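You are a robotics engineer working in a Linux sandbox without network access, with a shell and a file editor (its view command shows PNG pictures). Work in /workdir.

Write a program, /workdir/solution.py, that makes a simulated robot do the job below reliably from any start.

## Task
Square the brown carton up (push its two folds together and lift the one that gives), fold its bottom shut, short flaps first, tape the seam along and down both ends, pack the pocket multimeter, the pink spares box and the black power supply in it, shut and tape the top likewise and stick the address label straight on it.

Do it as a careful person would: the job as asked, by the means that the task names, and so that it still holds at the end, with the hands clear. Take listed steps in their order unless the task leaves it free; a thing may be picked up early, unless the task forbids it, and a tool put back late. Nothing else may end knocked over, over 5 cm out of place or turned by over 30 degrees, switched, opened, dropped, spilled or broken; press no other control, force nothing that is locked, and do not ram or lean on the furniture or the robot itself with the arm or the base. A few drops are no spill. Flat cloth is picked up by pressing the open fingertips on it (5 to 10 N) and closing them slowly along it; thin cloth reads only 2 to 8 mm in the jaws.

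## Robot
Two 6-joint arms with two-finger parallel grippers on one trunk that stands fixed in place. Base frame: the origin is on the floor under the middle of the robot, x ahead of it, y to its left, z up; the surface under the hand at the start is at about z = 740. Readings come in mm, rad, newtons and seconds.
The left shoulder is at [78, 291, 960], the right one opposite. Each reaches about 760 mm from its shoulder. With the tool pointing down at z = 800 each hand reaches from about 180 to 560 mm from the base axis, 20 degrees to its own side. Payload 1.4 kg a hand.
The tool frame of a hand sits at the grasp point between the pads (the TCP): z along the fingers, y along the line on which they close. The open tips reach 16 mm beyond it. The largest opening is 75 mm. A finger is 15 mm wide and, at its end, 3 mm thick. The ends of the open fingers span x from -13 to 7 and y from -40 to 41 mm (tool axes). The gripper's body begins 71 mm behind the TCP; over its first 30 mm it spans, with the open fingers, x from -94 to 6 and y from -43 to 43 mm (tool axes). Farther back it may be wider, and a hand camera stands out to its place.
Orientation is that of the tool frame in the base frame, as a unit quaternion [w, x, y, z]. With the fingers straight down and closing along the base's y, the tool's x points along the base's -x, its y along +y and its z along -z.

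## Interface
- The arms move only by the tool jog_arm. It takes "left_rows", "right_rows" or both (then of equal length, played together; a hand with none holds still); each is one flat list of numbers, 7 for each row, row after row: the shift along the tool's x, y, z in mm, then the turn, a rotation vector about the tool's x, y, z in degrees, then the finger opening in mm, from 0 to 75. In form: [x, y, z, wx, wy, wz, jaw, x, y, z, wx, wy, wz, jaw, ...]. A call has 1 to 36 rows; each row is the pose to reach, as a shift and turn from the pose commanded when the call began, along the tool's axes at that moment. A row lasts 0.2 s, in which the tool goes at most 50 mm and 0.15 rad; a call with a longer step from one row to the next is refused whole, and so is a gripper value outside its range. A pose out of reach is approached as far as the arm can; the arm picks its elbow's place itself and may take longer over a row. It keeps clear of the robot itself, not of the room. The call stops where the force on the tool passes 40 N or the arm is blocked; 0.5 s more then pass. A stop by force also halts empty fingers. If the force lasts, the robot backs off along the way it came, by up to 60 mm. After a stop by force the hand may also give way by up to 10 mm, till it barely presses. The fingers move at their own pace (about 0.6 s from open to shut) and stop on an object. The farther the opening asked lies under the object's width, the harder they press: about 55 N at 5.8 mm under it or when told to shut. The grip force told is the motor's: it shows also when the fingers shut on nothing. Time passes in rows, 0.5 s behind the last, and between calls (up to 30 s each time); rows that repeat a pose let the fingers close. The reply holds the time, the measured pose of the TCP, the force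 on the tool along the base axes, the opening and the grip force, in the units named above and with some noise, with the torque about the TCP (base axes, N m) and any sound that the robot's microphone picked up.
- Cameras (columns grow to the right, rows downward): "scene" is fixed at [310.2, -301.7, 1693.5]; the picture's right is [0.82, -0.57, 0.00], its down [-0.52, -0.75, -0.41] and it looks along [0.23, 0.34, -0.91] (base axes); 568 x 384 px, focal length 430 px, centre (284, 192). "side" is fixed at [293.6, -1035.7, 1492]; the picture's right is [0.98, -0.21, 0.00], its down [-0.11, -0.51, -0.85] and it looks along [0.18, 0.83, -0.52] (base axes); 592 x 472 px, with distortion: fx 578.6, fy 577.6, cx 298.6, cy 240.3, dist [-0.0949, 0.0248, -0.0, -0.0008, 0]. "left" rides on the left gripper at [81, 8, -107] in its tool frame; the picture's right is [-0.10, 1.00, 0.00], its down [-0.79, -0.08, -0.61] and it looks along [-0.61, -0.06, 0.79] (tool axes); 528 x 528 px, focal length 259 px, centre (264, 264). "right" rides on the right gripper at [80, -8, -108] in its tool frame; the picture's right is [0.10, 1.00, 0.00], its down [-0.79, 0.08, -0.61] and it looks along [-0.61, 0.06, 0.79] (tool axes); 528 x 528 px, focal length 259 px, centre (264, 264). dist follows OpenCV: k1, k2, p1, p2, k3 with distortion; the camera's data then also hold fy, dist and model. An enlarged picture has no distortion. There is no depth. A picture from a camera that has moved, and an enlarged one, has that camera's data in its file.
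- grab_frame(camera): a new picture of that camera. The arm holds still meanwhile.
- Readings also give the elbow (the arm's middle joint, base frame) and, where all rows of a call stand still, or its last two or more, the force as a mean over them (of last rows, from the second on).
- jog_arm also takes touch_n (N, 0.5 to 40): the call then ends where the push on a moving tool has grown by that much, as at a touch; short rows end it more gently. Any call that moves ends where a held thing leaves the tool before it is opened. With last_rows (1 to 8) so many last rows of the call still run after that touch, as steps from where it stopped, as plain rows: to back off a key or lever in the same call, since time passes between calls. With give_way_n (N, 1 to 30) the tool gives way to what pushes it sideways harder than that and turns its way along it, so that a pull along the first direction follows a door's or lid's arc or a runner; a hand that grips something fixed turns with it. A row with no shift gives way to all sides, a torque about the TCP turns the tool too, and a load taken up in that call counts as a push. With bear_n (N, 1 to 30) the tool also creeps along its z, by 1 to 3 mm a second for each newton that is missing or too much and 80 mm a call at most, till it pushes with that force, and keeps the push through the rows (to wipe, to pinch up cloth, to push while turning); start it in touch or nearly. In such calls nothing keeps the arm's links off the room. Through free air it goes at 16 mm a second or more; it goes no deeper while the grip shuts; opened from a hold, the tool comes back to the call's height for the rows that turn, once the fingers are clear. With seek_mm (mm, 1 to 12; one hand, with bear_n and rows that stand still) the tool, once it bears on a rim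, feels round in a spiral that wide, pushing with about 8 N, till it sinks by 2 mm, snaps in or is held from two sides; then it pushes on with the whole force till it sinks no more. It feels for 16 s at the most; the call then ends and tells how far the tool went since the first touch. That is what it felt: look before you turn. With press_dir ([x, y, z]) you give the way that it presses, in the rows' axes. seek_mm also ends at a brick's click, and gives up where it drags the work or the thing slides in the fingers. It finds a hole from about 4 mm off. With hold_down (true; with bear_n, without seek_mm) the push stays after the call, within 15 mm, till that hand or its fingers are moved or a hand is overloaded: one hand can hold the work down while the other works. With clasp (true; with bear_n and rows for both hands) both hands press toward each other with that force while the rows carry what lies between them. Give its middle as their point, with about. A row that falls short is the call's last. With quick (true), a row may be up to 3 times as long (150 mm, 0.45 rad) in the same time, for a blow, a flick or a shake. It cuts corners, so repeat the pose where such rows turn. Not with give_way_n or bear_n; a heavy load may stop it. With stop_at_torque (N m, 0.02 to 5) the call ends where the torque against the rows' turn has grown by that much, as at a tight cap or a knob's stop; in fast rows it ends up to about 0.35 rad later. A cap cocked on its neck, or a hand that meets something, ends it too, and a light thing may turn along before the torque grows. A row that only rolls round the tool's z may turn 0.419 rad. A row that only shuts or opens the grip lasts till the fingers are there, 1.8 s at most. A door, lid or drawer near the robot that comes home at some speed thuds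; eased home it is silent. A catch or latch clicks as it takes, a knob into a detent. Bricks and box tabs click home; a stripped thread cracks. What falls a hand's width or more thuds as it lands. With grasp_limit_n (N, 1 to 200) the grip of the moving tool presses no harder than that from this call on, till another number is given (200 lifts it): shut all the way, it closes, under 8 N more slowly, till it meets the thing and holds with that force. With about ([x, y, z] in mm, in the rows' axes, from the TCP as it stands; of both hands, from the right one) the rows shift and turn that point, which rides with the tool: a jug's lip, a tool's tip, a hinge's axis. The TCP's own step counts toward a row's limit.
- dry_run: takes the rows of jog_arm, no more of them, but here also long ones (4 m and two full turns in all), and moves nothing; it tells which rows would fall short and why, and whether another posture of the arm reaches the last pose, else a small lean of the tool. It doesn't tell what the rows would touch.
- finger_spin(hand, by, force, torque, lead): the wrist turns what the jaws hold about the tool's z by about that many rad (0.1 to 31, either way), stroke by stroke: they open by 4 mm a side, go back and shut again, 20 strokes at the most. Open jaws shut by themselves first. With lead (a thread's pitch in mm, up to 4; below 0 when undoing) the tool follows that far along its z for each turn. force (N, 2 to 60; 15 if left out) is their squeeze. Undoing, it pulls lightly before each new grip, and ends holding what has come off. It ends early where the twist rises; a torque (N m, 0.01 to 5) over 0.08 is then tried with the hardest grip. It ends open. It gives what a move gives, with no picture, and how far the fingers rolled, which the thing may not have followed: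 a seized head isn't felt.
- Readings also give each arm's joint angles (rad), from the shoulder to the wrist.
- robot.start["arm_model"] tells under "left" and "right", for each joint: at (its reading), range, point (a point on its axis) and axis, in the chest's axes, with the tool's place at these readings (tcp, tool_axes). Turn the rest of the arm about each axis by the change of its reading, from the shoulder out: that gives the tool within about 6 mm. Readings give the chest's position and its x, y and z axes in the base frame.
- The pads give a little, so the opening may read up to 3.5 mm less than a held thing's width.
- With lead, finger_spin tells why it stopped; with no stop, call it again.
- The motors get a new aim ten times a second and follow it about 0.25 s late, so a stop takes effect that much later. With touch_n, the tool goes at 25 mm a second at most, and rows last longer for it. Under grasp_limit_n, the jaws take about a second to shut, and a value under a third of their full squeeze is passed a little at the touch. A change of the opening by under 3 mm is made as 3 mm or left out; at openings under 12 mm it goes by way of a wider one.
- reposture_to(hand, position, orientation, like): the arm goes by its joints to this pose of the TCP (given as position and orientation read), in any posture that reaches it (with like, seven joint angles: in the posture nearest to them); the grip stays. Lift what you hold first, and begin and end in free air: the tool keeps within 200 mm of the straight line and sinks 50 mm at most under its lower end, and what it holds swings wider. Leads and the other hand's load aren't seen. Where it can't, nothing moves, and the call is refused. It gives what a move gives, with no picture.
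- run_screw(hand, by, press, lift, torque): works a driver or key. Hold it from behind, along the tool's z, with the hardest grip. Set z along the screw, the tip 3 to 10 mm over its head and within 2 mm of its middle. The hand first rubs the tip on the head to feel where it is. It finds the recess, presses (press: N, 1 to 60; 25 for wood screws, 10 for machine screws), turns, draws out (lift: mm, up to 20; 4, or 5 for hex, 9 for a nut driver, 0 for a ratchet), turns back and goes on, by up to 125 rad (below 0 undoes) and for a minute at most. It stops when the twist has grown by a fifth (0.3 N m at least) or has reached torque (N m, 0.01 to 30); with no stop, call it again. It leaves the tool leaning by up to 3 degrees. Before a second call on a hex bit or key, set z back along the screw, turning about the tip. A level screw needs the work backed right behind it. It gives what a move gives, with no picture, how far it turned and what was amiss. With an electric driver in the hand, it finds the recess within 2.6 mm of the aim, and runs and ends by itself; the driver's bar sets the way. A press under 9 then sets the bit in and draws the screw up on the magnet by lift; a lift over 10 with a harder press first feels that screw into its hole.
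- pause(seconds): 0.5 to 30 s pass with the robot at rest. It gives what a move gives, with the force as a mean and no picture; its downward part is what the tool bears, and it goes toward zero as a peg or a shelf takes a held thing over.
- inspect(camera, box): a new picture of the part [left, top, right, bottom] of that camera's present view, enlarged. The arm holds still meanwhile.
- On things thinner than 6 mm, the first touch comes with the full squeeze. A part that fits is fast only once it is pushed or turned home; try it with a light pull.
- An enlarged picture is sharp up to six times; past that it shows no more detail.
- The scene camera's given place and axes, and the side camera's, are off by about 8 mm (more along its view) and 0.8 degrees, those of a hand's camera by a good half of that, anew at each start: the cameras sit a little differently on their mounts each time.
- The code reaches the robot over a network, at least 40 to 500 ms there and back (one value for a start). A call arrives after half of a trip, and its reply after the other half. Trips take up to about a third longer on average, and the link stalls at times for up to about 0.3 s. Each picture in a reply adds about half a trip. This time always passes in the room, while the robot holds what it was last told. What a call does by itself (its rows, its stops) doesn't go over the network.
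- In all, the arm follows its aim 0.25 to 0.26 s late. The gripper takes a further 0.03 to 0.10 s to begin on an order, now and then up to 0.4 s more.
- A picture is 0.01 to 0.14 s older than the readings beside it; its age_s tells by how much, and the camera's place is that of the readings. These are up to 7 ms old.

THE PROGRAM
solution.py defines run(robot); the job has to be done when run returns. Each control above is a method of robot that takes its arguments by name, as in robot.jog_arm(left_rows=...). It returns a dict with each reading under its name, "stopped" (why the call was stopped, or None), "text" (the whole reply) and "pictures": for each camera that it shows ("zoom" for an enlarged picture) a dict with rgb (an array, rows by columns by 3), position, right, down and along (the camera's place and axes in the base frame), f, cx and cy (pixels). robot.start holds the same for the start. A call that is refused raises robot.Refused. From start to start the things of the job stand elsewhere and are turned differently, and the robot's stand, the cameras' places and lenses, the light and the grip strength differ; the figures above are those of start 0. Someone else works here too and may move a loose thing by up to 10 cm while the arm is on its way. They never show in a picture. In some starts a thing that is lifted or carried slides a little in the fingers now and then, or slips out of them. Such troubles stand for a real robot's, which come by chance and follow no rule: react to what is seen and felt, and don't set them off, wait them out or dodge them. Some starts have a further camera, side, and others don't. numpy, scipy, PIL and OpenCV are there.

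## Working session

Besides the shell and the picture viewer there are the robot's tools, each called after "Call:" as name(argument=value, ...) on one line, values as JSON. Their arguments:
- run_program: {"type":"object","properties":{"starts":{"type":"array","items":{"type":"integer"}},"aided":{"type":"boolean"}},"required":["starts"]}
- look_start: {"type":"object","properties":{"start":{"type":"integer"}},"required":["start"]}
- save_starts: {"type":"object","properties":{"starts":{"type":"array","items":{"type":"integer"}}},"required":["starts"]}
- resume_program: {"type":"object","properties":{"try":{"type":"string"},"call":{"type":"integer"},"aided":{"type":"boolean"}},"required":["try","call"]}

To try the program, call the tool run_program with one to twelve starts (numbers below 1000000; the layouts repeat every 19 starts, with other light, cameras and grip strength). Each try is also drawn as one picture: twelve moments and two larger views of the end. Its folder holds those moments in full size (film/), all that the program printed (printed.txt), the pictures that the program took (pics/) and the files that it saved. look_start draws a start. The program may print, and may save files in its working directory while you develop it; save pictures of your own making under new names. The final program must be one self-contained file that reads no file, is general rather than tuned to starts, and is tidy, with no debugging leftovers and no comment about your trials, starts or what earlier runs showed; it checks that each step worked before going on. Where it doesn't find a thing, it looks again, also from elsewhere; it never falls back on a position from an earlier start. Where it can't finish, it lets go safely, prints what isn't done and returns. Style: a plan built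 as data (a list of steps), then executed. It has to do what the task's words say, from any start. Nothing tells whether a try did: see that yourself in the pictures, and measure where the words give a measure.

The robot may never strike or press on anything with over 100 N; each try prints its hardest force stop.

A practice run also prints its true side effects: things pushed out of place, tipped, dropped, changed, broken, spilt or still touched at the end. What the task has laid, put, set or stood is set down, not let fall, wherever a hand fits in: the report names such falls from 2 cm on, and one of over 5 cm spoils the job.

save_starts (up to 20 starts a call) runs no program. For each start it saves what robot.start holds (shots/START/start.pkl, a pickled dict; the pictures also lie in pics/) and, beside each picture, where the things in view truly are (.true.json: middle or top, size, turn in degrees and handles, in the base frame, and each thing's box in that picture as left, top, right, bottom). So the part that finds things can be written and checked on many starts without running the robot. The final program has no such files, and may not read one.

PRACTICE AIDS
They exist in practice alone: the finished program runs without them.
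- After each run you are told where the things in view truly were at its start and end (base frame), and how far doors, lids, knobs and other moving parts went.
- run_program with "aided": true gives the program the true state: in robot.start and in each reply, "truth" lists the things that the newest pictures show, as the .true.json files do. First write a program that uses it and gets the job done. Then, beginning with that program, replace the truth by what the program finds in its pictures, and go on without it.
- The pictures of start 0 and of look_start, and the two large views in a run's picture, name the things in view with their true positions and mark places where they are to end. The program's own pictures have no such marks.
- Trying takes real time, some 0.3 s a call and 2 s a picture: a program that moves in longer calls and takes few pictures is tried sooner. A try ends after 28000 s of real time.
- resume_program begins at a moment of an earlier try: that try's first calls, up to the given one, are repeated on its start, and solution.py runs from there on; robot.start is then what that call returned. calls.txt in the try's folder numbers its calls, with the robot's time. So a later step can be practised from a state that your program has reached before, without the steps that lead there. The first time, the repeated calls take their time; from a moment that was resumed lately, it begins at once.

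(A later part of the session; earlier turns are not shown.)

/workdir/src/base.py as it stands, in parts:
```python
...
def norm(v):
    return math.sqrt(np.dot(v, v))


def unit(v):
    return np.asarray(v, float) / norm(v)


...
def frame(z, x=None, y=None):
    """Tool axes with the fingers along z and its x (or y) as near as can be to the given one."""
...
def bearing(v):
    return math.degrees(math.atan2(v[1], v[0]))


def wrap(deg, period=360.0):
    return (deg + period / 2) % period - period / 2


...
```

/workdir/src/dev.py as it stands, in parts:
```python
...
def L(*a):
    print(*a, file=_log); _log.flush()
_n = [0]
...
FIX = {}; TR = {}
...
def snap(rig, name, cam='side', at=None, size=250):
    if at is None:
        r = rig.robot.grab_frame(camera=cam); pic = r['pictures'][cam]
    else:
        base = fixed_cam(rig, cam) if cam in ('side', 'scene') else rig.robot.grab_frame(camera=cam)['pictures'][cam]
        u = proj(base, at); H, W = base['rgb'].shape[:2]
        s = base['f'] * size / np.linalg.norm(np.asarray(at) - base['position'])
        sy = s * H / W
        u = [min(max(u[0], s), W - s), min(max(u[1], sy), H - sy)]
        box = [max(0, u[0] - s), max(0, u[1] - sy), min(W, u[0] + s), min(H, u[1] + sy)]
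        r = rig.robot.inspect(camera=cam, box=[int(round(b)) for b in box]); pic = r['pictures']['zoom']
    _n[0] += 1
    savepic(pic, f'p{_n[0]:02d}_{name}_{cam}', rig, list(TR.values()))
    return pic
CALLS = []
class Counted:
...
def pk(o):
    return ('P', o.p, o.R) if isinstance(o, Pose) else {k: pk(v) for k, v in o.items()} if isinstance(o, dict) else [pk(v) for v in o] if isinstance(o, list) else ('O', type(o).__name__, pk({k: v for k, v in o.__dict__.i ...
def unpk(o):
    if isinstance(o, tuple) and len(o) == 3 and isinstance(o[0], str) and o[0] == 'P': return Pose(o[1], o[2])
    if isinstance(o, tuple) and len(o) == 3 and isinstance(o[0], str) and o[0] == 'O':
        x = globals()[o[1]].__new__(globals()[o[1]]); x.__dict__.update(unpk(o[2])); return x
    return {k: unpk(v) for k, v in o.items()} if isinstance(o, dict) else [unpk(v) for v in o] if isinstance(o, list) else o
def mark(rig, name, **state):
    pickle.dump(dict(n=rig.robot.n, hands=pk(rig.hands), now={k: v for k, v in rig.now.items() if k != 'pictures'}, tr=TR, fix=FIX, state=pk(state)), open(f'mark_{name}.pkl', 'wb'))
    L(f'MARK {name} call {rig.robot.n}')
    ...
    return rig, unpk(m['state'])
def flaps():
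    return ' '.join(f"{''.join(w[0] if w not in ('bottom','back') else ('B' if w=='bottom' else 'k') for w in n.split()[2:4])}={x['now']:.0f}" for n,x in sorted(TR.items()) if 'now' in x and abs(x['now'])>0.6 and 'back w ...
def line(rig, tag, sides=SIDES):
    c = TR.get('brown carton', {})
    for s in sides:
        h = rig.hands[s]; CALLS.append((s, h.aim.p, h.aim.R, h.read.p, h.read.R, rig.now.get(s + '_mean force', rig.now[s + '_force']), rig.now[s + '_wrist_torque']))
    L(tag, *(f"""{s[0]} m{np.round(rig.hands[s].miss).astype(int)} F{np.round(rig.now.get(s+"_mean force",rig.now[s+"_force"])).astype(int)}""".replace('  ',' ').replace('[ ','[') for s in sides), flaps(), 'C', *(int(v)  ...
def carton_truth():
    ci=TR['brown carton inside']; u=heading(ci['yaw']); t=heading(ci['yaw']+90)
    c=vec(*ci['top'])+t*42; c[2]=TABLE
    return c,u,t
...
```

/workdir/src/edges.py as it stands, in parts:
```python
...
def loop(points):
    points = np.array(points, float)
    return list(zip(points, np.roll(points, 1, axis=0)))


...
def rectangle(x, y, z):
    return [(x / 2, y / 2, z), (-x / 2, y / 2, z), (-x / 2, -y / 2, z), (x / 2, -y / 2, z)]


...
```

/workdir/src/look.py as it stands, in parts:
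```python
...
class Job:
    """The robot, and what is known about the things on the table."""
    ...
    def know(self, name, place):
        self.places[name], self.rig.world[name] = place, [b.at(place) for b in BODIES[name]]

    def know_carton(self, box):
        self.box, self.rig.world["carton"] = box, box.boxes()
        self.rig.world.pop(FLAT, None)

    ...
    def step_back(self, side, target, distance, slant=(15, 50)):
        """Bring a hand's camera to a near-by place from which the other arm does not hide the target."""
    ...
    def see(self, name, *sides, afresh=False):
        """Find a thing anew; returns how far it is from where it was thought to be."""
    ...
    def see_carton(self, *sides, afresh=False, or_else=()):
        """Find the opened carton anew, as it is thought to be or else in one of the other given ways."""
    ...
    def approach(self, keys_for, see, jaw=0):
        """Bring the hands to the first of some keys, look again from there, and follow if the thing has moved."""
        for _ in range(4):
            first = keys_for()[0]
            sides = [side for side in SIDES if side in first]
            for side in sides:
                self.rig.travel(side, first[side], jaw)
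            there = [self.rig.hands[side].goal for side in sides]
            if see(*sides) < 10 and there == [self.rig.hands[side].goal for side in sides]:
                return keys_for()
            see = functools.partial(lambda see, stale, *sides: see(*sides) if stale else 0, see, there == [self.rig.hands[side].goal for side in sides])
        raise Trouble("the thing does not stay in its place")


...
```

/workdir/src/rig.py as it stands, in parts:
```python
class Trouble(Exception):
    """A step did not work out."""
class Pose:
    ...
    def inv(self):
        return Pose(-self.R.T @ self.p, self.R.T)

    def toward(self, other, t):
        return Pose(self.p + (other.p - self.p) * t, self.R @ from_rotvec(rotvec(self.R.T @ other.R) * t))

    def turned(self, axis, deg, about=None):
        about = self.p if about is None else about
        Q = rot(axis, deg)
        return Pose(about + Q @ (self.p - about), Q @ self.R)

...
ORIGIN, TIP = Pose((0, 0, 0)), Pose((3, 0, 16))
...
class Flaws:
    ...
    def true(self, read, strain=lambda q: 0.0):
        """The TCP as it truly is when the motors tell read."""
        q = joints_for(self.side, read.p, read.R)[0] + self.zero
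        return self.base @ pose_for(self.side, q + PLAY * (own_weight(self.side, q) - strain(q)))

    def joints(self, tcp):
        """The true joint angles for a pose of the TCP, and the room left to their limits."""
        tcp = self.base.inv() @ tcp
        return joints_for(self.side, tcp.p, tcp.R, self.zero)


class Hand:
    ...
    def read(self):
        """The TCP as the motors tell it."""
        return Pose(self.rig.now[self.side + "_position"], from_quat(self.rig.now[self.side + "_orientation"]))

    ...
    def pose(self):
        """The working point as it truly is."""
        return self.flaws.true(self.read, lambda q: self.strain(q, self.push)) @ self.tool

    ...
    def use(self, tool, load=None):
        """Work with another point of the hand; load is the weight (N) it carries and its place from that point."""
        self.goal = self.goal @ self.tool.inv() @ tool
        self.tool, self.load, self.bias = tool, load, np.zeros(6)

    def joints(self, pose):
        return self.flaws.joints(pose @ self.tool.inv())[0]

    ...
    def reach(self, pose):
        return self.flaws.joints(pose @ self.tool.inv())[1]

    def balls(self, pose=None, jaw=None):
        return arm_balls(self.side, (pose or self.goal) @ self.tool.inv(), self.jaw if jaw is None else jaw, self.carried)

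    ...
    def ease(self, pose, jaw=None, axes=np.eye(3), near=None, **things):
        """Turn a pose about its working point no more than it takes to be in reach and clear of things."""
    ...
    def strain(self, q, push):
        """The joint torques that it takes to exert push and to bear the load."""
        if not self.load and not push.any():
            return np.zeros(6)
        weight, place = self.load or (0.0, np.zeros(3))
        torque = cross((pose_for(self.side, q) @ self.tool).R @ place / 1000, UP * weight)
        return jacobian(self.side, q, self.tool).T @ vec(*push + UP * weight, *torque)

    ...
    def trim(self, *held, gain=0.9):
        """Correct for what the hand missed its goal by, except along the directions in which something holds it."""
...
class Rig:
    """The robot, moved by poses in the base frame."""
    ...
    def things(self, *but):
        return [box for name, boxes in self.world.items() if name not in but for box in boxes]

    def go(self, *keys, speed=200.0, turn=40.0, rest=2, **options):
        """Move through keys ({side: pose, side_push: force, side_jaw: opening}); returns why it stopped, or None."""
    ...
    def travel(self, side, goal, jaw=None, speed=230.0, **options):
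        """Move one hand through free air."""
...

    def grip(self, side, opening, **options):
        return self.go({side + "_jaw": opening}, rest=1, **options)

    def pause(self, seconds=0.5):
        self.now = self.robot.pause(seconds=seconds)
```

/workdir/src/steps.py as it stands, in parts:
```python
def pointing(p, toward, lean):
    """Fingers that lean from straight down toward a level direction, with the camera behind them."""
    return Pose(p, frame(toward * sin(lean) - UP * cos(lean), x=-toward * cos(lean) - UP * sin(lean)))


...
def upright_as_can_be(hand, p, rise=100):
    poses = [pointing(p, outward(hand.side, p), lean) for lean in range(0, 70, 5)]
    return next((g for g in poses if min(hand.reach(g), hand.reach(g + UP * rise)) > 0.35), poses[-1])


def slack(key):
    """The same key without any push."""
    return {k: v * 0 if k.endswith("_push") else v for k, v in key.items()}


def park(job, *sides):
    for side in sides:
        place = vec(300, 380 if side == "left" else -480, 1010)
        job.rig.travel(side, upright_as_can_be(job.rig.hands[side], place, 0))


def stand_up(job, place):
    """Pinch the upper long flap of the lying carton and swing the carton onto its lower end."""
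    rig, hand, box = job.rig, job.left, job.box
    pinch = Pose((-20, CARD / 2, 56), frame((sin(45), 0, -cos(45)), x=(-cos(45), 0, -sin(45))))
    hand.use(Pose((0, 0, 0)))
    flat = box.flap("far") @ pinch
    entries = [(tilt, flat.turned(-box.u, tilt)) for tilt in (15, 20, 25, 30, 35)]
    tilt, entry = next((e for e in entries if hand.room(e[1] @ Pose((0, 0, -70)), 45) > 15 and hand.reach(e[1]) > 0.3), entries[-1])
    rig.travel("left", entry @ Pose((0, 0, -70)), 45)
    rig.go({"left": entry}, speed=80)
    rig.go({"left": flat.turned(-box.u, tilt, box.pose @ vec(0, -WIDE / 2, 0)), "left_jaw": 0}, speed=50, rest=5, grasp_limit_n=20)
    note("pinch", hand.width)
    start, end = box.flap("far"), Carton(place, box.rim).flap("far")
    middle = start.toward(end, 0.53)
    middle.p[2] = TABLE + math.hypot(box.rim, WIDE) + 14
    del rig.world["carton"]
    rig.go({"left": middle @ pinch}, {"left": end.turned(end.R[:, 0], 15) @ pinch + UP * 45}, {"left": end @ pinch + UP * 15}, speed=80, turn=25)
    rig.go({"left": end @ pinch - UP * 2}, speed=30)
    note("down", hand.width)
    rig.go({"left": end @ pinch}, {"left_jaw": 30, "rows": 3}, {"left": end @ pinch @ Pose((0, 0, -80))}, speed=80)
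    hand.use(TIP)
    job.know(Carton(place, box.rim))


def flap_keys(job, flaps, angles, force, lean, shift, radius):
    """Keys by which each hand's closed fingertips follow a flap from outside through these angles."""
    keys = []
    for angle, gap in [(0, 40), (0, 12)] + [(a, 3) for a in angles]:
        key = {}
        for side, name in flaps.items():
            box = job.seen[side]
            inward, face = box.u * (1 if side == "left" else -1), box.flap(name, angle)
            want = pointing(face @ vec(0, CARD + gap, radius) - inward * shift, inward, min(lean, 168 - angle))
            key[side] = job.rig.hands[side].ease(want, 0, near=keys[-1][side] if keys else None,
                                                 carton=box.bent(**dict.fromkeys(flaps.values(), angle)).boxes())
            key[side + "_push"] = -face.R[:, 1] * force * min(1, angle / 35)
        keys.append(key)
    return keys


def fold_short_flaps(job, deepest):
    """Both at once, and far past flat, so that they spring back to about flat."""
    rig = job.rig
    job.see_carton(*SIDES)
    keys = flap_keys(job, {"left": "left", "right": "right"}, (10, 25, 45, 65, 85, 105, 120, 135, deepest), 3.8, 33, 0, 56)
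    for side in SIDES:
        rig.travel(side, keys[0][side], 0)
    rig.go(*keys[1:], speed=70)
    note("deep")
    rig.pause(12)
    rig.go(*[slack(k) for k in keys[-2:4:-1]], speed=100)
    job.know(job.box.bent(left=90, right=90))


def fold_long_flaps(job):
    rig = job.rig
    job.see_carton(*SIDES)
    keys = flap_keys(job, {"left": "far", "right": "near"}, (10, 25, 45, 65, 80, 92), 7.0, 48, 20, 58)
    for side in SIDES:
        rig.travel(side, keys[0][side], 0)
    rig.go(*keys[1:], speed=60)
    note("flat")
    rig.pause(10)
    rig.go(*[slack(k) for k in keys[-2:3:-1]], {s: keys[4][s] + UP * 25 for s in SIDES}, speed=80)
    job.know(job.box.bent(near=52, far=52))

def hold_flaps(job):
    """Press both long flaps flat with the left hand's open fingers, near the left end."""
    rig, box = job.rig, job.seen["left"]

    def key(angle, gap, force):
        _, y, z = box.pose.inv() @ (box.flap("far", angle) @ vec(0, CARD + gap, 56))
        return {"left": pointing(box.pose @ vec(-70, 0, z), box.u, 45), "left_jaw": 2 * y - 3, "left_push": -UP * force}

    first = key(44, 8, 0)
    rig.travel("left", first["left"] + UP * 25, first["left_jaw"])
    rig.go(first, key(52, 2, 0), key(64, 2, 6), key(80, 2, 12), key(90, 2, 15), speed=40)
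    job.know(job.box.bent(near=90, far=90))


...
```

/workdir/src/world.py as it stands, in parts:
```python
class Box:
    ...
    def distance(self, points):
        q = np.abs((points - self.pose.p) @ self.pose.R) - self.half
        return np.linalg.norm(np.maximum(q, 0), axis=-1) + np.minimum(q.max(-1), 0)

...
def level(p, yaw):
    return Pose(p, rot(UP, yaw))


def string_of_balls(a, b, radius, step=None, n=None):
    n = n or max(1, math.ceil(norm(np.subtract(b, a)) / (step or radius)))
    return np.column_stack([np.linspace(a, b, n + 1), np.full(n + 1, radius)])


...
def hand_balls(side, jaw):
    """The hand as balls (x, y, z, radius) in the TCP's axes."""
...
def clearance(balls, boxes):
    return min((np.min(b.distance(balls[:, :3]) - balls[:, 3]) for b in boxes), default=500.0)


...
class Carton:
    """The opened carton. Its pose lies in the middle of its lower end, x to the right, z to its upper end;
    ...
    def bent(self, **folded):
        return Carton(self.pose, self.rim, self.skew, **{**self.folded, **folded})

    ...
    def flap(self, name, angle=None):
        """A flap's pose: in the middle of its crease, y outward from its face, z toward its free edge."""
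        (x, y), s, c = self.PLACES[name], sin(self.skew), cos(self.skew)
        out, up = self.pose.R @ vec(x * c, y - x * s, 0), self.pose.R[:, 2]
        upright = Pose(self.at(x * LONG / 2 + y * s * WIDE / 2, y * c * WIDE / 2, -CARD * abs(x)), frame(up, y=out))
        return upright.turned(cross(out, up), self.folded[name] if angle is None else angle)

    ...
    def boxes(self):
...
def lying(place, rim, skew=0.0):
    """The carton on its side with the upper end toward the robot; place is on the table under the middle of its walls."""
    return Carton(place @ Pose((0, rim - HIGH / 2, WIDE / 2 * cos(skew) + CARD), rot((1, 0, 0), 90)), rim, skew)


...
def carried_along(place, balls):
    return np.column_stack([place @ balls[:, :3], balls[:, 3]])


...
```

```bash
cd /workdir && python3 - <<'E'
s=open('/workdir/src/look.py').read()
a=s.index('        for _ in range(4):\n            first = keys_for()'); b=s.index('        raise Trouble("the thing does not stay')
s=s[:a]+'''        moved = math.inf
        for _ in range(5):
            keys = keys_for()
            sides = [side for side in SIDES if side in keys[0]]
            for side in sides:
                self.rig.travel(side, keys[0][side], jaw)
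            if moved < 10:
                return keys
            moved = see(*sides)
'''+s[b:]
open('/workdir/src/look.py','w').write(s)
s=open('/workdir/src/steps.py').read()
a=s.index('def stand_up('); b=s.index('def flap_keys(')
new='''def raised(key, height):
    return {side: key[side] + UP * height for side in SIDES if side in key}


def fold_tips(place):
    """The closed fingertips of both hands, on the table beside the two folds of the flat carton."""
    return {"left": place @ Pose((-123, 0, 0), frame((sin(35), 0, -cos(35)), x=(0, -1, 0))),
            "right": place @ Pose((274, -10, 0), frame((-sin(20), 0, -cos(20)), x=(0, -1, 0)))}


def flat_place(job):
    """Where the flat carton is handy to both arms, with room for the hands at its folds and a free way there."""
    now, others = job.places[FLAT], job.rig.things(FLAT, "table")
    rim = np.vstack([string_of_balls(a, b, 2, 25) for a, b in loop(np.add(rectangle(370, 248, 8), (75, 0, 0)))])
    needs = np.vstack([rim] + [carried_along(tip @ TIP.inv(), hand_balls(side, 0)) for side, tip in fold_tips(ORIGIN).items()])
    spots = [level((x, y, TABLE), yaw) for x in range(int(max(370, job.edge + 75)), 500, 15)
             for y in range(-260, -60, 12) for yaw in range(-110, -60, 10)]

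    def merit(spot):
        handy = -abs(spot.p[0] - 400) / 12 - abs(spot.p[1] + 130) / 20 - abs(bearing(spot.R[:, 0]) + 90) / 6
        return min(clearance(carried_along(spot, needs), others), 20) + handy + 4 * (spot is now)

    at_first = min(clearance(carried_along(now, rim), others), 8)
    free = lambda spot: all(clearance(carried_along(now.toward(spot, k / 5), rim), others) > at_first - 6 for k in range(1, 5))
    return next(filter(free, sorted(spots + [now], key=merit, reverse=True)))


def slide_flat_carton(job):
    rig = job.rig

    def tips(place):
        return {hand.side: upright_as_can_be(hand, place @ vec(x, 0, 10)) for hand, x in ((job.left, -70), (job.right, 190))}

    if flat_place(job) is job.places[FLAT]:
        return
    _, on = job.approach(lambda: [raised(tips(job.places[FLAT]), 110), tips(job.places[FLAT])], functools.partial(job.see, FLAT))
    start, end = job.places[FLAT], flat_place(job)
    rig.go(raised(on, 15), {**raised(on, -5), "speed": 40}, speed=120)
    for part in (0, 0.5, 1, 1):
        key = tips(start.toward(end, part))
        key = {s: Pose((*key[s].p[:2], rig.hands[s].pose.p[2]), key[s].R) for s in SIDES}
        rig.go({**key, "left_push": -UP * 4, "right_push": -UP * 4}, speed=60, rest=1)
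        note("drag")
        for hand in rig.hands.values() if part else ():
            hand.trim(UP)
    rig.let_go(*SIDES)
    rig.go(raised(key, 110), speed=120)
    job.know(FLAT, end)
    job.see(FLAT, *SIDES)


def square_up(job):
    """Push the two folds together, lift the right one as it gives, and bend on so far that the carton springs back square."""
    rig, left, right = job.rig, job.left, job.right
    _, tips = job.approach(lambda: [raised(fold_tips(job.places[FLAT]), h) for h in (90, 0)], functools.partial(job.see, FLAT))
    place = job.places[FLAT]
    u = place.R[:, 0]
    rig.go(raised(tips, 20), {**raised(tips, -4), "speed": 30}, speed=120)
    note("table", left.pose.p[2], right.pose.p[2])
    tips = {s: Pose((*tips[s].p[:2], rig.hands[s].pose.p[2]), tips[s].R) for s in SIDES}
    rig.go({"left": tips["left"], "left_push": -UP * 3, "right": tips["right"] + UP * 10}, {"right": tips["right"] + UP * 6.5}, speed=30)
    right.trim()
    rig.go({"right": right.goal - u * 32}, speed=30)
    rig.go({**{h.side: Pose(h.pose.p, h.goal.R) for h in (left, right)}, "right_push": -u * 6, "left_push": u * 5 - UP * 3})
    note("between", norm(right.pose.p - left.pose.p), right.pose.p[2] - left.pose.p[2])
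    first = {s: Pose(rig.hands[s].pose.p, tips[s].R) for s in SIDES}

    def key(opened, rocked, force):
        """The carton is opened so far, and rocked up by so much about its lower right corner."""
        a = first["left"] + (u * (1 - cos(rocked)) + UP * sin(rocked)) * LONG
        b = first["right"] + (u * (cos(opened - rocked) - cos(2)) + UP * (sin(opened - rocked) - sin(2))) * WIDE
        push = unit(b.p - a.p) * force
        return {"left": a, "right": b, "left_push": push - UP * 3 * (opened < 40), "right_push": -push}

    for stage in ((2, 0, 12), (12, 0, 14), (22, 0, 18), (35, 0, 18)):
        rig.go(key(*stage), speed=70, rest=1)
        note("open", stage[0])
    gave = max(norm(left.miss), norm(right.miss)) < 25
    if gave:
        for stages in (((50, 0, 15), (65, 0, 12), (80, 0, 10)), ((95, 10, 9), (110, 25, 8), (125, 40, 8), (137, 52, 8)),
                       ((125, 37, 6), (110, 20, 3), (95, 5, 1), (90, 0, 0))):
            rig.go(*[key(*stage) for stage in stages], speed=70)
            note("open", stages[-1][0])
    rig.let_go(*SIDES)
    rig.go({"left": left.goal - u * 8 + UP * 40, "right": right.goal + u * 30 + UP * 15}, speed=80)
    if not gave:
        raise Trouble("the fold did not give")
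    job.know_carton(lying(place, ON_FLAPS))
    job.see_carton(*SIDES, afresh=True)
    if abs(job.box.skew) > 15:
        raise Trouble("the carton is not square")


def work_place(job):
    """Where the carton is to stand, askew, so that both hands get at its ends."""
    low = [box for name in ITEMS for box in job.rig.world.get(name, ())]
    tall = job.rig.things(*ITEMS, "carton", "table")
    body = np.vstack([string_of_balls(a, b, 15) for a, b in loop(rectangle(LONG, WIDE + 25, 15))])
    hands = np.vstack([body + (0, 0, 0, 25), string_of_balls((-250, -10, 75), (220, -10, 75), 60)])
    spots = [level((x, y, TABLE), -50) for x in range(int(max(370, job.edge + 130)), 520, 10) for y in range(-260, -100, 10)]
    return max(spots, key=lambda s: min(clearance(carried_along(s, body), low), 25) + min(clearance(carried_along(s, hands), tall), 10)
               - abs(s.p[0] - 410) / 10 - abs(s.p[1] + 165) / 6)


def stand_up(job):
    """Pinch the upper long flap of the lying carton and swing the carton onto its lower end, at the work place."""
    rig, hand = job.rig, job.left
    pinch = Pose((-20, CARD / 2, 56), frame((sin(45), 0, -cos(45)), x=(-cos(45), 0, -sin(45))))
    back = Pose((0, 0, -70))

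    def keys():
        box = job.box
        flat = box.flap("far") @ pinch
        ways = [(flat.turned(-box.u, tilt), flat.turned(-box.u, tilt, box.pose @ vec(0, -WIDE / 2, 0))) for tilt in (15, 20, 25, 30, 35)]
        entry, tipped = next((w for w in ways if hand.room(w[0] @ back, 45, alone=True) > 15 and hand.reach(w[0]) > 0.3), ways[-1])
        return [{"left": entry @ back}, {"left": entry}, {"left": tipped, "left_jaw": 0}]

    park(job, "right")
    hand.use(ORIGIN)
    _, entry, tipped = job.approach(keys, job.see_carton, 45)
    rig.go(entry, speed=80)
    rig.go(tipped, speed=50, rest=5, grasp_limit_n=20)
    note("pinch", hand.width)
    box, job.work = job.box, work_place(job)
    start, end = box.flap("far"), Carton(job.work, box.rim).flap("far")
    middle = start.toward(end, 0.53)
    middle.p[2] = TABLE + math.hypot(box.rim, WIDE) + 14
    del rig.world["carton"]
    rig.go({"left": middle @ pinch}, {"left": end.turned(end.R[:, 0], 15) @ pinch + UP * 45}, {"left": end @ pinch + UP * 15}, speed=80, turn=25)
    rig.go({"left": end @ pinch - UP * 2}, speed=30)
    note("down", hand.width)
    rig.go({"left": end @ pinch}, {"left_jaw": 30, "rows": 3}, {"left": end @ pinch @ Pose((0, 0, -80))}, speed=80)
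    hand.use(TIP)
    job.know_carton(Carton(job.work, box.rim, box.skew))
    job.see_carton(*SIDES, afresh=True)


'''
s=s[:a]+new+s[b:]
a=s.index('def flap_keys('); b=s.index('def hold_flaps(')
new='''def flap_keys(job, flaps, angles, force, lean, shift, radius):
    """Keys by which each hand's closed fingertips follow a flap from outside through these angles."""
    keys, box = [], job.box
    for angle, gap in [(0, 45), (0, 12)] + [(a, 3) for a in angles]:
        key = {}
        for side, name in flaps.items():
            inward, face = box.u * (1 if side == "left" else -1), box.flap(name, angle)
            want = pointing(face @ vec(0, CARD + gap, radius) - inward * shift, inward, min(lean, 168 - angle))
            key[side] = job.rig.hands[side].ease(want, 0, near=keys[-1][side] if keys else None,
                                                 carton=box.bent(**dict.fromkeys(flaps.values(), angle)).boxes())
            key[side + "_push"] = -face.R[:, 1] * force * min(1, angle / 35)
        keys.append(key)
    return keys


def fold_short_flaps(job, deepest):
    """Both at once, and far past flat, so that they spring back to about flat."""
    rig = job.rig
    angles = (10, 25, 45, 65, 85, 105, 120, 135, deepest)
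    keys = job.approach(lambda: flap_keys(job, {"left": "left", "right": "right"}, angles, 3.8, 33, 0, 56), job.see_carton)
    rig.go(*keys[1:], speed=70)
    note("deep")
    rig.pause(12)
    rig.go(*[slack(k) for k in keys[-2:4:-1]], speed=100)
    job.know_carton(job.box.bent(left=0.6 * deepest, right=0.6 * deepest))
    job.see_carton(*SIDES, afresh=True)
    if min(job.box.folded["left"], job.box.folded["right"]) < 70:
        raise Trouble("a short flap still stands up")


def fold_long_flaps(job):
    rig = job.rig
    keys = job.approach(lambda: flap_keys(job, {"left": "far", "right": "near"}, (10, 25, 45, 65, 80, 92), 7.0, 48, 20, 58), job.see_carton)
    rig.go(*keys[1:], speed=60)
    note("flat")
    rig.pause(10)
    rig.go(*[slack(k) for k in keys[-2:3:-1]], {s: keys[4][s] + UP * 25 for s in SIDES}, speed=80)
    job.know_carton(job.box.bent(near=52, far=52))
    job.see_carton(*SIDES, afresh=True)
    if min(job.box.folded["near"], job.box.folded["far"]) < 40:
        raise Trouble("a long flap still stands up")


'''
s=s[:a]+new+s[b:]
open('/workdir/src/steps.py','w').write(s)
s=open('/workdir/src/rig.py').read()
s=s.replace('''    def grip(self''','''    def let_go(self, *sides):
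        """Stop pushing, and leave the hands where they are."""
        for side in sides:
            self.hands[side].bias = np.zeros(6)
        self.go({**{s: Pose(self.hands[s].pose.p, self.hands[s].goal.R) for s in sides}, **{s + "_push": np.zeros(3) for s in sides}},
                speed=80, rest=0)

    def grip(self''')
open('/workdir/src/rig.py','w').write(s)
s=open('/workdir/src/dev.py').read()
a=s.index('def mark('); b=s.index('def flaps(')
s=s[:a]+'''JOB=[None]; FAKE=os.getcwd().startswith('/tmp/fake')
def mark(job, name):
    rig=job.rig; state={k:v for k,v in job.__dict__.items() if k not in('rig','left','right')}
    pickle.dump(dict(n=rig.robot.n, hands=pk(rig.hands), world=pk(rig.world), now={k: v for k, v in rig.now.items() if k != 'pictures'}, tr=TR, fix=FIX, frame=pk(FRAME), state=pk(state)), open(f'mark_{name}.pkl', 'wb'))
    L(f'MARK {name} call {rig.robot.n} t={rig.now["clock"]:.0f}')
def begin(robot, run=None, name=None):
    if run is None:
        rig = Rig(Counted(robot)); TR.update({x['name']: x for x in robot.start.get('truth') or []})
        for c in ('side', 'scene'):
            if c in robot.start['pictures']: FIX[c] = robot.start['pictures'][c]
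        JOB[0]=Job(rig); return JOB[0]
    import glob
    m = pickle.load(open(glob.glob(f'/workdir/runs/{run}*/mark_{name}.pkl')[0], 'rb'))
    rig = Rig.__new__(Rig); rig.robot = Counted(robot, m['n']); rig.now = m['now']
    rig.hands = unpk(m['hands']); rig.left, rig.right = rig.hands['left'], rig.hands['right']
    for h in rig.hands.values(): h.rig = rig
    rig.world = unpk(m['world']); TR.update(m['tr']); FIX.update(m['fix']); FRAME[:]=unpk(m['frame'])
    JOB[0]=job=Job(rig); job.__dict__.update(unpk(m['state'])); return job
FRAME=[]
def note(*a):
    rig=JOB[0].rig
    if not FAKE: line(rig,' '.join(str(np.round(x,1)) if not isinstance(x,str) else x for x in a)+' '+' '.join(x[7:] for x in rig.now['text'].splitlines() if x.startswith('heard')))
def true_place(name):
    key,off,k={FLAT:('brown carton',(0,0,0),0),GUN:('blue tape gun',(35,11,0),0),LEAFLET:('carton leaflet',(0,-93,0),0),LABEL:(LABEL,(0,0,0),0)}.get(name,(name,(0,0,0),90))
    if key in TR: return level((*TR[key]['centre'][:2],TABLE),TR[key]['yaw']+k)@Pose(off)
def off(p,t,period=360):
    if t is None or not FRAME: return ''
    t=FRAME[0]@t; return f'err {(t.inv()@p.p)[:2]} {wrap(bearing(p.R[:,0])-bearing(t.R[:,0]),period):.1f}'
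def spy(g):
    snap0,loc0,lc0,survey0=Job.snapshot,locate,locate_carton,survey
    def snapshot(self,side):
        v=snap0(self,side); _n[0]+=1; v.n=_n[0]; f=f'p{_n[0]:03d}_{side}'; Image.fromarray(v.rgb).save(f+'.png')
        pickle.dump(dict(view=pk({k:x for k,x in v.__dict__.items() if k not in('rgb','shade','edges','free')}),free=np.packbits(v.free),truth=dict(TR),box=pk(self.box),world=pk(self.rig.world),frame=pk(FRAME)),open(f+'.pkl','wb')); return v
    def loc(views,outline,*a):
        t=time.time(); s=loc0(views,outline,*a); n=next(k for k,o in LOOKS.items() if o is outline)
        if len(views)<5 or not s.sure: L(f'   see {n.split()[-1]} p{views[0].n} e{s.edges:.2f} c{s.colours:.2f} d{s.doubt:.1f} {"" if s.sure else "UNSURE"} moved',vec(*a[0].gap(s.found)),off(s.found,true_place(n),180 if n in ITEMS else 360))
        return s
    def lc(views,box,*a):
        t=time.time(); s=lc0(views,box,*a); b=s.found; w=[TR.get(f'brown carton {k} wall') for k in SIDES]
        tp=level((*(np.add(w[0]['centre'],w[1]['centre'])/2)[:2],TABLE),TR['brown carton']['yaw']) if all(w) else None
        L(f'   see box p{views[0].n} e{s.edges:.2f} d{s.doubt:.1f} {"" if s.sure else "UNSURE"} moved',vec(*box.pose.gap(b.pose)),off(b.place,tp,180),f'skew {b.skew:.0f}/{90-w[0]["now"] if w[0] else 0:.0f}',np.round(list(b.folded.values())).astype(int),flaps(),f'{time.time()-t:.0f}s')
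        return s
    def sv(job):
        survey0(job); N=[n for n in job.places if true_place(n)]
        if N:
            A,B=(np.array([f(n).p[:2] for n in N]) for f in(true_place,job.places.get)); a,b=A-A.mean(0),B-B.mean(0); R=rot(UP,math.degrees(math.atan2(np.sum(a[:,0]*b[:,1]-a[:,1]*b[:,0]),np.sum(a*b))))
            FRAME[:]=[Pose(vec(*B.mean(0),0)-R@vec(*A.mean(0),0),R)]; L('survey edge',job.edge,'worst',max(norm((FRAME[0]@true_place(n)).p-job.places[n].p) for n in N).round(1))
    if not FAKE: Job.snapshot=snapshot; g['locate']=loc; g['locate_carton']=lc; g['survey']=sv
def play(job,steps):
    for name,f,*a in steps:
        try: globals()[f](job,*a)
        except Trouble as e:
            L('TROUBLE',name,e)
            if not FAKE: snap(job.rig,'trouble','scene'); mark(job,'trouble')
            return
        if not FAKE: mark(job,name)
        else: L(name)
'''+s[b:s.index('def carton_truth')]
s=s.replace("""L(tag, *(f\"\"\"{s[0]} m{np.round(rig.hands[s].miss).astype(int)} F{np.round(rig.now.get(s+"_mean force",rig.now[s+"_force"])).astype(int)}\"\"\".replace('  ',' ').replace('[ ','[') for s in sides)""","""L(tag, *(s[0]+'m%d,%d,%d F%d,%d,%d'%(*np.round(rig.hands[s].miss),*np.round(rig.now.get(s+"_mean force",rig.now[s+"_force"]))) for s in sides)""")
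s=s.replace("f'p{_n[0]:02d}_{name}_{cam}'","f's{_n[0]:03d}_{name}_{cam}'")
s=s.replace("if x: ","if x: ").replace('''    for s in sides:
        h = rig.hands[s]; CALLS.append((s, h.aim.p, h.aim.R, h.read.p, h.read.R, rig.now.get(s + '_mean force', rig.now[s + '_force']), rig.now[s + '_wrist_torque']))
''','')
open('/workdir/src/dev.py','w').write(s)
E
cat > tools/load.py <<'E'
def load(g, names=('base','rig','world','cam','edges','find','look','steps','dev')):
    for n in names:
        f=f'/workdir/src/{n}.py'
        exec(compile(open(f).read(),f,'exec'),g)
    if 'dev' in names: g['spy'](g)
E
cat > tools/fake.py <<'E'
# dry run of solution.py on an ideal robot with ideal eyes: catches slips, unreachable rows and near misses
import sys,os,runpy,pickle,shutil,json,glob,time,traceback
import numpy as np
D=f'/tmp/fake{os.getpid()}'; os.makedirs(D); os.chdir(D)
g=runpy.run_path('/workdir/solution.py'); G=g['run'].__globals__; Pose=G['Pose']
EDGES=[300,154,310,180,150,194,150,300,290,150,230,156,335,320,296,345,220,290,196]
class Fake:
    class Refused(Exception): pass
    def __init__(s,n):
        s.start=pickle.load(open(f'/workdir/shots/{n}/start.pkl','rb')); s.now=dict(s.start); s.worst={}; s.t=0
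    def out(s): return {**s.now,'stopped':None,'text':'','truth':[],'pictures':{**s.start['pictures'],'zoom':s.start['pictures']['scene']}}
    def jog_arm(s,**k):
        job=G['JOB'][0]; rig=job.rig; s.now={**rig.now}; f=sys._getframe(); where=[]
        while f:
            if f.f_code.co_filename.endswith('steps.py'): where.append(f'{f.f_code.co_name}:{f.f_lineno}')
            f=f.f_back
        B={}
        for side in ('left','right'):
            if side+'_rows' in k:
                h=rig.hands[side]; R=np.reshape(k[side+'_rows'],(-1,7)); P=[h.aim@Pose(r[:3],G['from_rotvec'](np.radians(r[3:6]))) for r in R]
                room=[G['joints_for'](side,p.p,p.R) for p in P]; i=int(np.argmin([r[1] for r in room]))
                if room[i][1]<0.05: s.bad(where,side[0]+' reach',round(room[i][1],2),np.degrees(room[i][0]).round().astype(int))
                B[side]=[G['arm_balls'](side,h.flaws.true(p),r[6],h.carried) for p,r in zip(P,R)]
                for n,b in rig.world.items():
                    if n not in('carton',G['FLAT'],'table',*getattr(job,'touch',())):
                        c=min(G['clearance'](x,b) for x in B[side][::2]+B[side][-1:])
                        if c<3 and not (n in G['ITEMS'] or n in(G['GUN'],G['LABEL'])) or c<3 and b[0].distance(h.goal.p)>(130 if n==G['GUN'] else 45): s.bad(where,side[0]+' hits '+n,round(c))
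                p=h.goal@h.tool.inv(); q=h.flaws.joints(p)[0]; p=G['pose_for'](side,q-G['PLAY']*(G['own_weight'](side,q)-h.strain(q,h.push)))
                s.now[side+'_position']=p.p.tolist(); s.now[side+'_orientation']=G['to_quat'](p.R); s.now[side+'_grip_width']=R[-1,6]
        n=len(R); s.t+=n*.2+.8
        c=min(G['apart'](*[B[x][i] if x in B else rig.hands[x].balls() for x in('left','right')]) for i in range(0,n,2))
        if c<3: s.bad(where,'arms',round(c))
        return s.out()
    def bad(s,where,what,v,*more):
        k=(where[0] if where else '',what)
        if k not in s.worst or v<s.worst[k][0]: s.worst[k]=(v,*more)
    def __getattr__(s,name):
        def f(**k): s.now={**G['JOB'][0].rig.now}; s.t+=k.get('seconds',0); return s.out()
        return f
def seen(self,name,*sides,afresh=False,**k):
    for side in sides if afresh else (): self.step_back(side,self.rig.world[name][0].pose.p,300)
    return 0
def seen_carton(self,*sides,afresh=False,**k):
    for side in sides if afresh else (): self.step_back(side,self.box.place.p+(0,0,110),370)
    return 0
G['Job'].see,G['Job'].see_carton=seen,seen_carton
ALL=pickle.load(open('/workdir/tools/layouts.pkl','rb'))
for n in ([int(a) for a in sys.argv[1:]] or range(19)):
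    def survey(job):
        for k,p in G['unpk'](ALL[n]).items(): job.know(G['FLAT'] if k=='carton' else k,p)
        job.edge,job.gun_home=EDGES[n],job.places[G['GUN']]; G['park'](job,'left','right')
    G['survey']=survey; G['begin']=(lambda b:lambda robot,*a:b(robot))(G['begin']); F=Fake(n); t=time.time(); msg=[]; G['L']=lambda *a:msg.append(a); G['START']=0
    if 'FAKE_HOOK' in G: G['FAKE_HOOK'](G)
    try: g['run'](F)
    except Exception: traceback.print_exc(limit=-4)
    w=G['JOB'][0].work
    print(n,f'{F.t:.0f}s cpu{time.time()-t:.0f}',w and w.p[:2],*[m for m in msg if m[0] in('TROUBLE','SAY')],*[f'\n     {k[0]} {k[1]} {" ".join(map(str,v))}' for k,v in F.worst.items()])
shutil.rmtree(D)
E
cat > solution.py <<'E'
import sys; sys.path.insert(0,'/workdir/tools')
from load import load; load(globals())
STEPS=[('survey','survey'),('slid','slide_flat_carton'),('square','square_up'),('stood','stand_up'),('short','fold_short_flaps',155),('long','fold_long_flaps')]
def run(robot):
    play(begin(robot),STEPS)
E
(python3 tools/fake.py 0 1 2 3 4 5 6 7 8 9 > /tmp/w/f1 2>&1 & python3 tools/fake.py 10 11 12 13 14 15 16 17 18 > /tmp/w/f2 2>&1; wait); cat /tmp/w/f1 /tmp/w/f2 | cut -c1-200 | head -70
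```

```text
0 206s cpu5 [ 430. -170.]
1 199s cpu6 [ 410. -220.] 
     square_up:80 l reach 0.0 [35 80 14 75 56 18] 
     square_up:83 l reach 0.0 [35 88 14 68 56 19] 
     square_up:86 l reach -0.0 [35 91 14 65 57 18] 
     square_up:89 l reach 0.0 [36 90 14 63 54 19] 
     square_up:101 l reach 0.0 [36 90 14 62 52 20] 
     square_up:107 l reach -0.0 [37 89 14 61 45 22] 
     square_up:109 l reach 0.0 [35 90 15 65 56 19] 
     square_up:110 l reach 0.0 [34 86 14 70 56 18] 
     square_up:114 l reach 0.0 [33 83 16 71 56 21] 
     fold_short_flaps:186 arms 1 
     fold_long_flaps:196 arms 1 
     fold_long_flaps:199 arms -4
2 204s cpu5 [ 440. -170.]
3 196s cpu6 [ 410. -170.] 
     square_up:107 l reach 0.0 [39 72 14 79 52 24]
4 198s cpu5 [ 390. -170.] 
     square_up:80 r reach -0.08 [-23  68  34  93  76 -44] 
     square_up:83 r reach 0.01 [-23  68  39  87  76 -44] 
     square_up:101 r reach 0.01 [-16  54  65  87  63 -35] 
     square_up:107 r reach 0.04 [-15  51  67  86  64 -34]
5 193s cpu5 [ 410. -210.] 
     slide_flat_carton:67 l hits pink spares box 2 
     square_up:80 r reach -0.26 [-27  79  14 103  77 -49] 
     square_up:83 r reach -0.16 [-27  78  20  97  77 -49] 
     square_up:86 r reach -0.11 [-27  87  14  94  77 -49] 
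     square_up:88 r reach -0.09 [-25  87  14  93  76 -46] 
     square_up:89 r reach -0.18 [-24  87  15  98  73 -45] 
     square_up:101 r reach -0.32 [-23  77  27 106  65 -41] 
     square_up:107 r reach -0.2 [-20  64  42 100  66 -39] 
     square_up:110 r reach 0.03 [-14  45  61  86  74 -35] 
     square_up:114 r reach 0.04 [-15  42  64  85  72 -29] 
     fold_short_flaps:186 arms 3 
     fold_long_flaps:199 arms -3
6 198s cpu6 [ 390. -190.] 
     square_up:107 l reach 0.0 [42 72 14 70 57 39] 
     fold_long_flaps:199 arms 1
7 203s cpu6 [ 430. -170.]
8 196s cpu6 [ 420. -150.]
9 201s cpu5 [ 420. -210.] 
     square_up:80 r reach -0.09 [-30  69  31  93  75 -41] 
     square_up:83 r reach 0.01 [-30  69  37  88  75 -41] 
     square_up:86 l hits black power supply 1 
     square_up:101 r reach 0.02 [-23  55  62  87  62 -32] 
     square_up:107 r reach 0.05 [-22  52  64  85  63 -31] 
     square_up:110 l hits address label 2 
     fold_short_flaps:186 arms 3 
     fold_long_flaps:199 arms -3
10 203s cpu5 [ 410. -160.] 
     square_up:107 l reach 0.05 [33 65 26 71 54 29]
11 201s cpu6 [ 390. -200.] 
     square_up:80 l reach 0.0 [38 80 14 73 56 22] 
     square_up:83 l reach 0.0 [38 90 14 63 56 22] 
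     square_up:86 l reach 0.0 [38 91 14 63 58 21] 
     square_up:89 l reach 0.0 [39 90 14 61 55 23] 
     square_up:101 l reach 0.0 [39 90 15 58 51 24] 
     square_up:107 l reach 0.0 [40 89 14 57 46 26] 
     square_up:109 l reach 0.0 [38 90 15 63 56 22] 
     square_up:110 l reach 0.01 [37 84 18 66 56 21] 
     square_up:114 l reach 0.01 [36 80 20 66 57 25] 
     fold_long_flaps:199 arms -1
12 202s cpu5 [ 465. -210.] 
     slide_flat_carton:67 l hits pocket multimeter -2 
     square_up:107 l reach 0.0 [45 73 14 67 58 42] 
     stand_up:154 l reach 0.0 [ 49  62  14  57  99 -11] 
     stand_up:155 l reach 0.0 [44 67 14 54 85 -4] 
     stand_up:157 l reach 0.0 [44 66 14 55 85 -4] 
     fold_short_flaps:186 arms 1 
     fold_long_flaps:196 arms 2 
```

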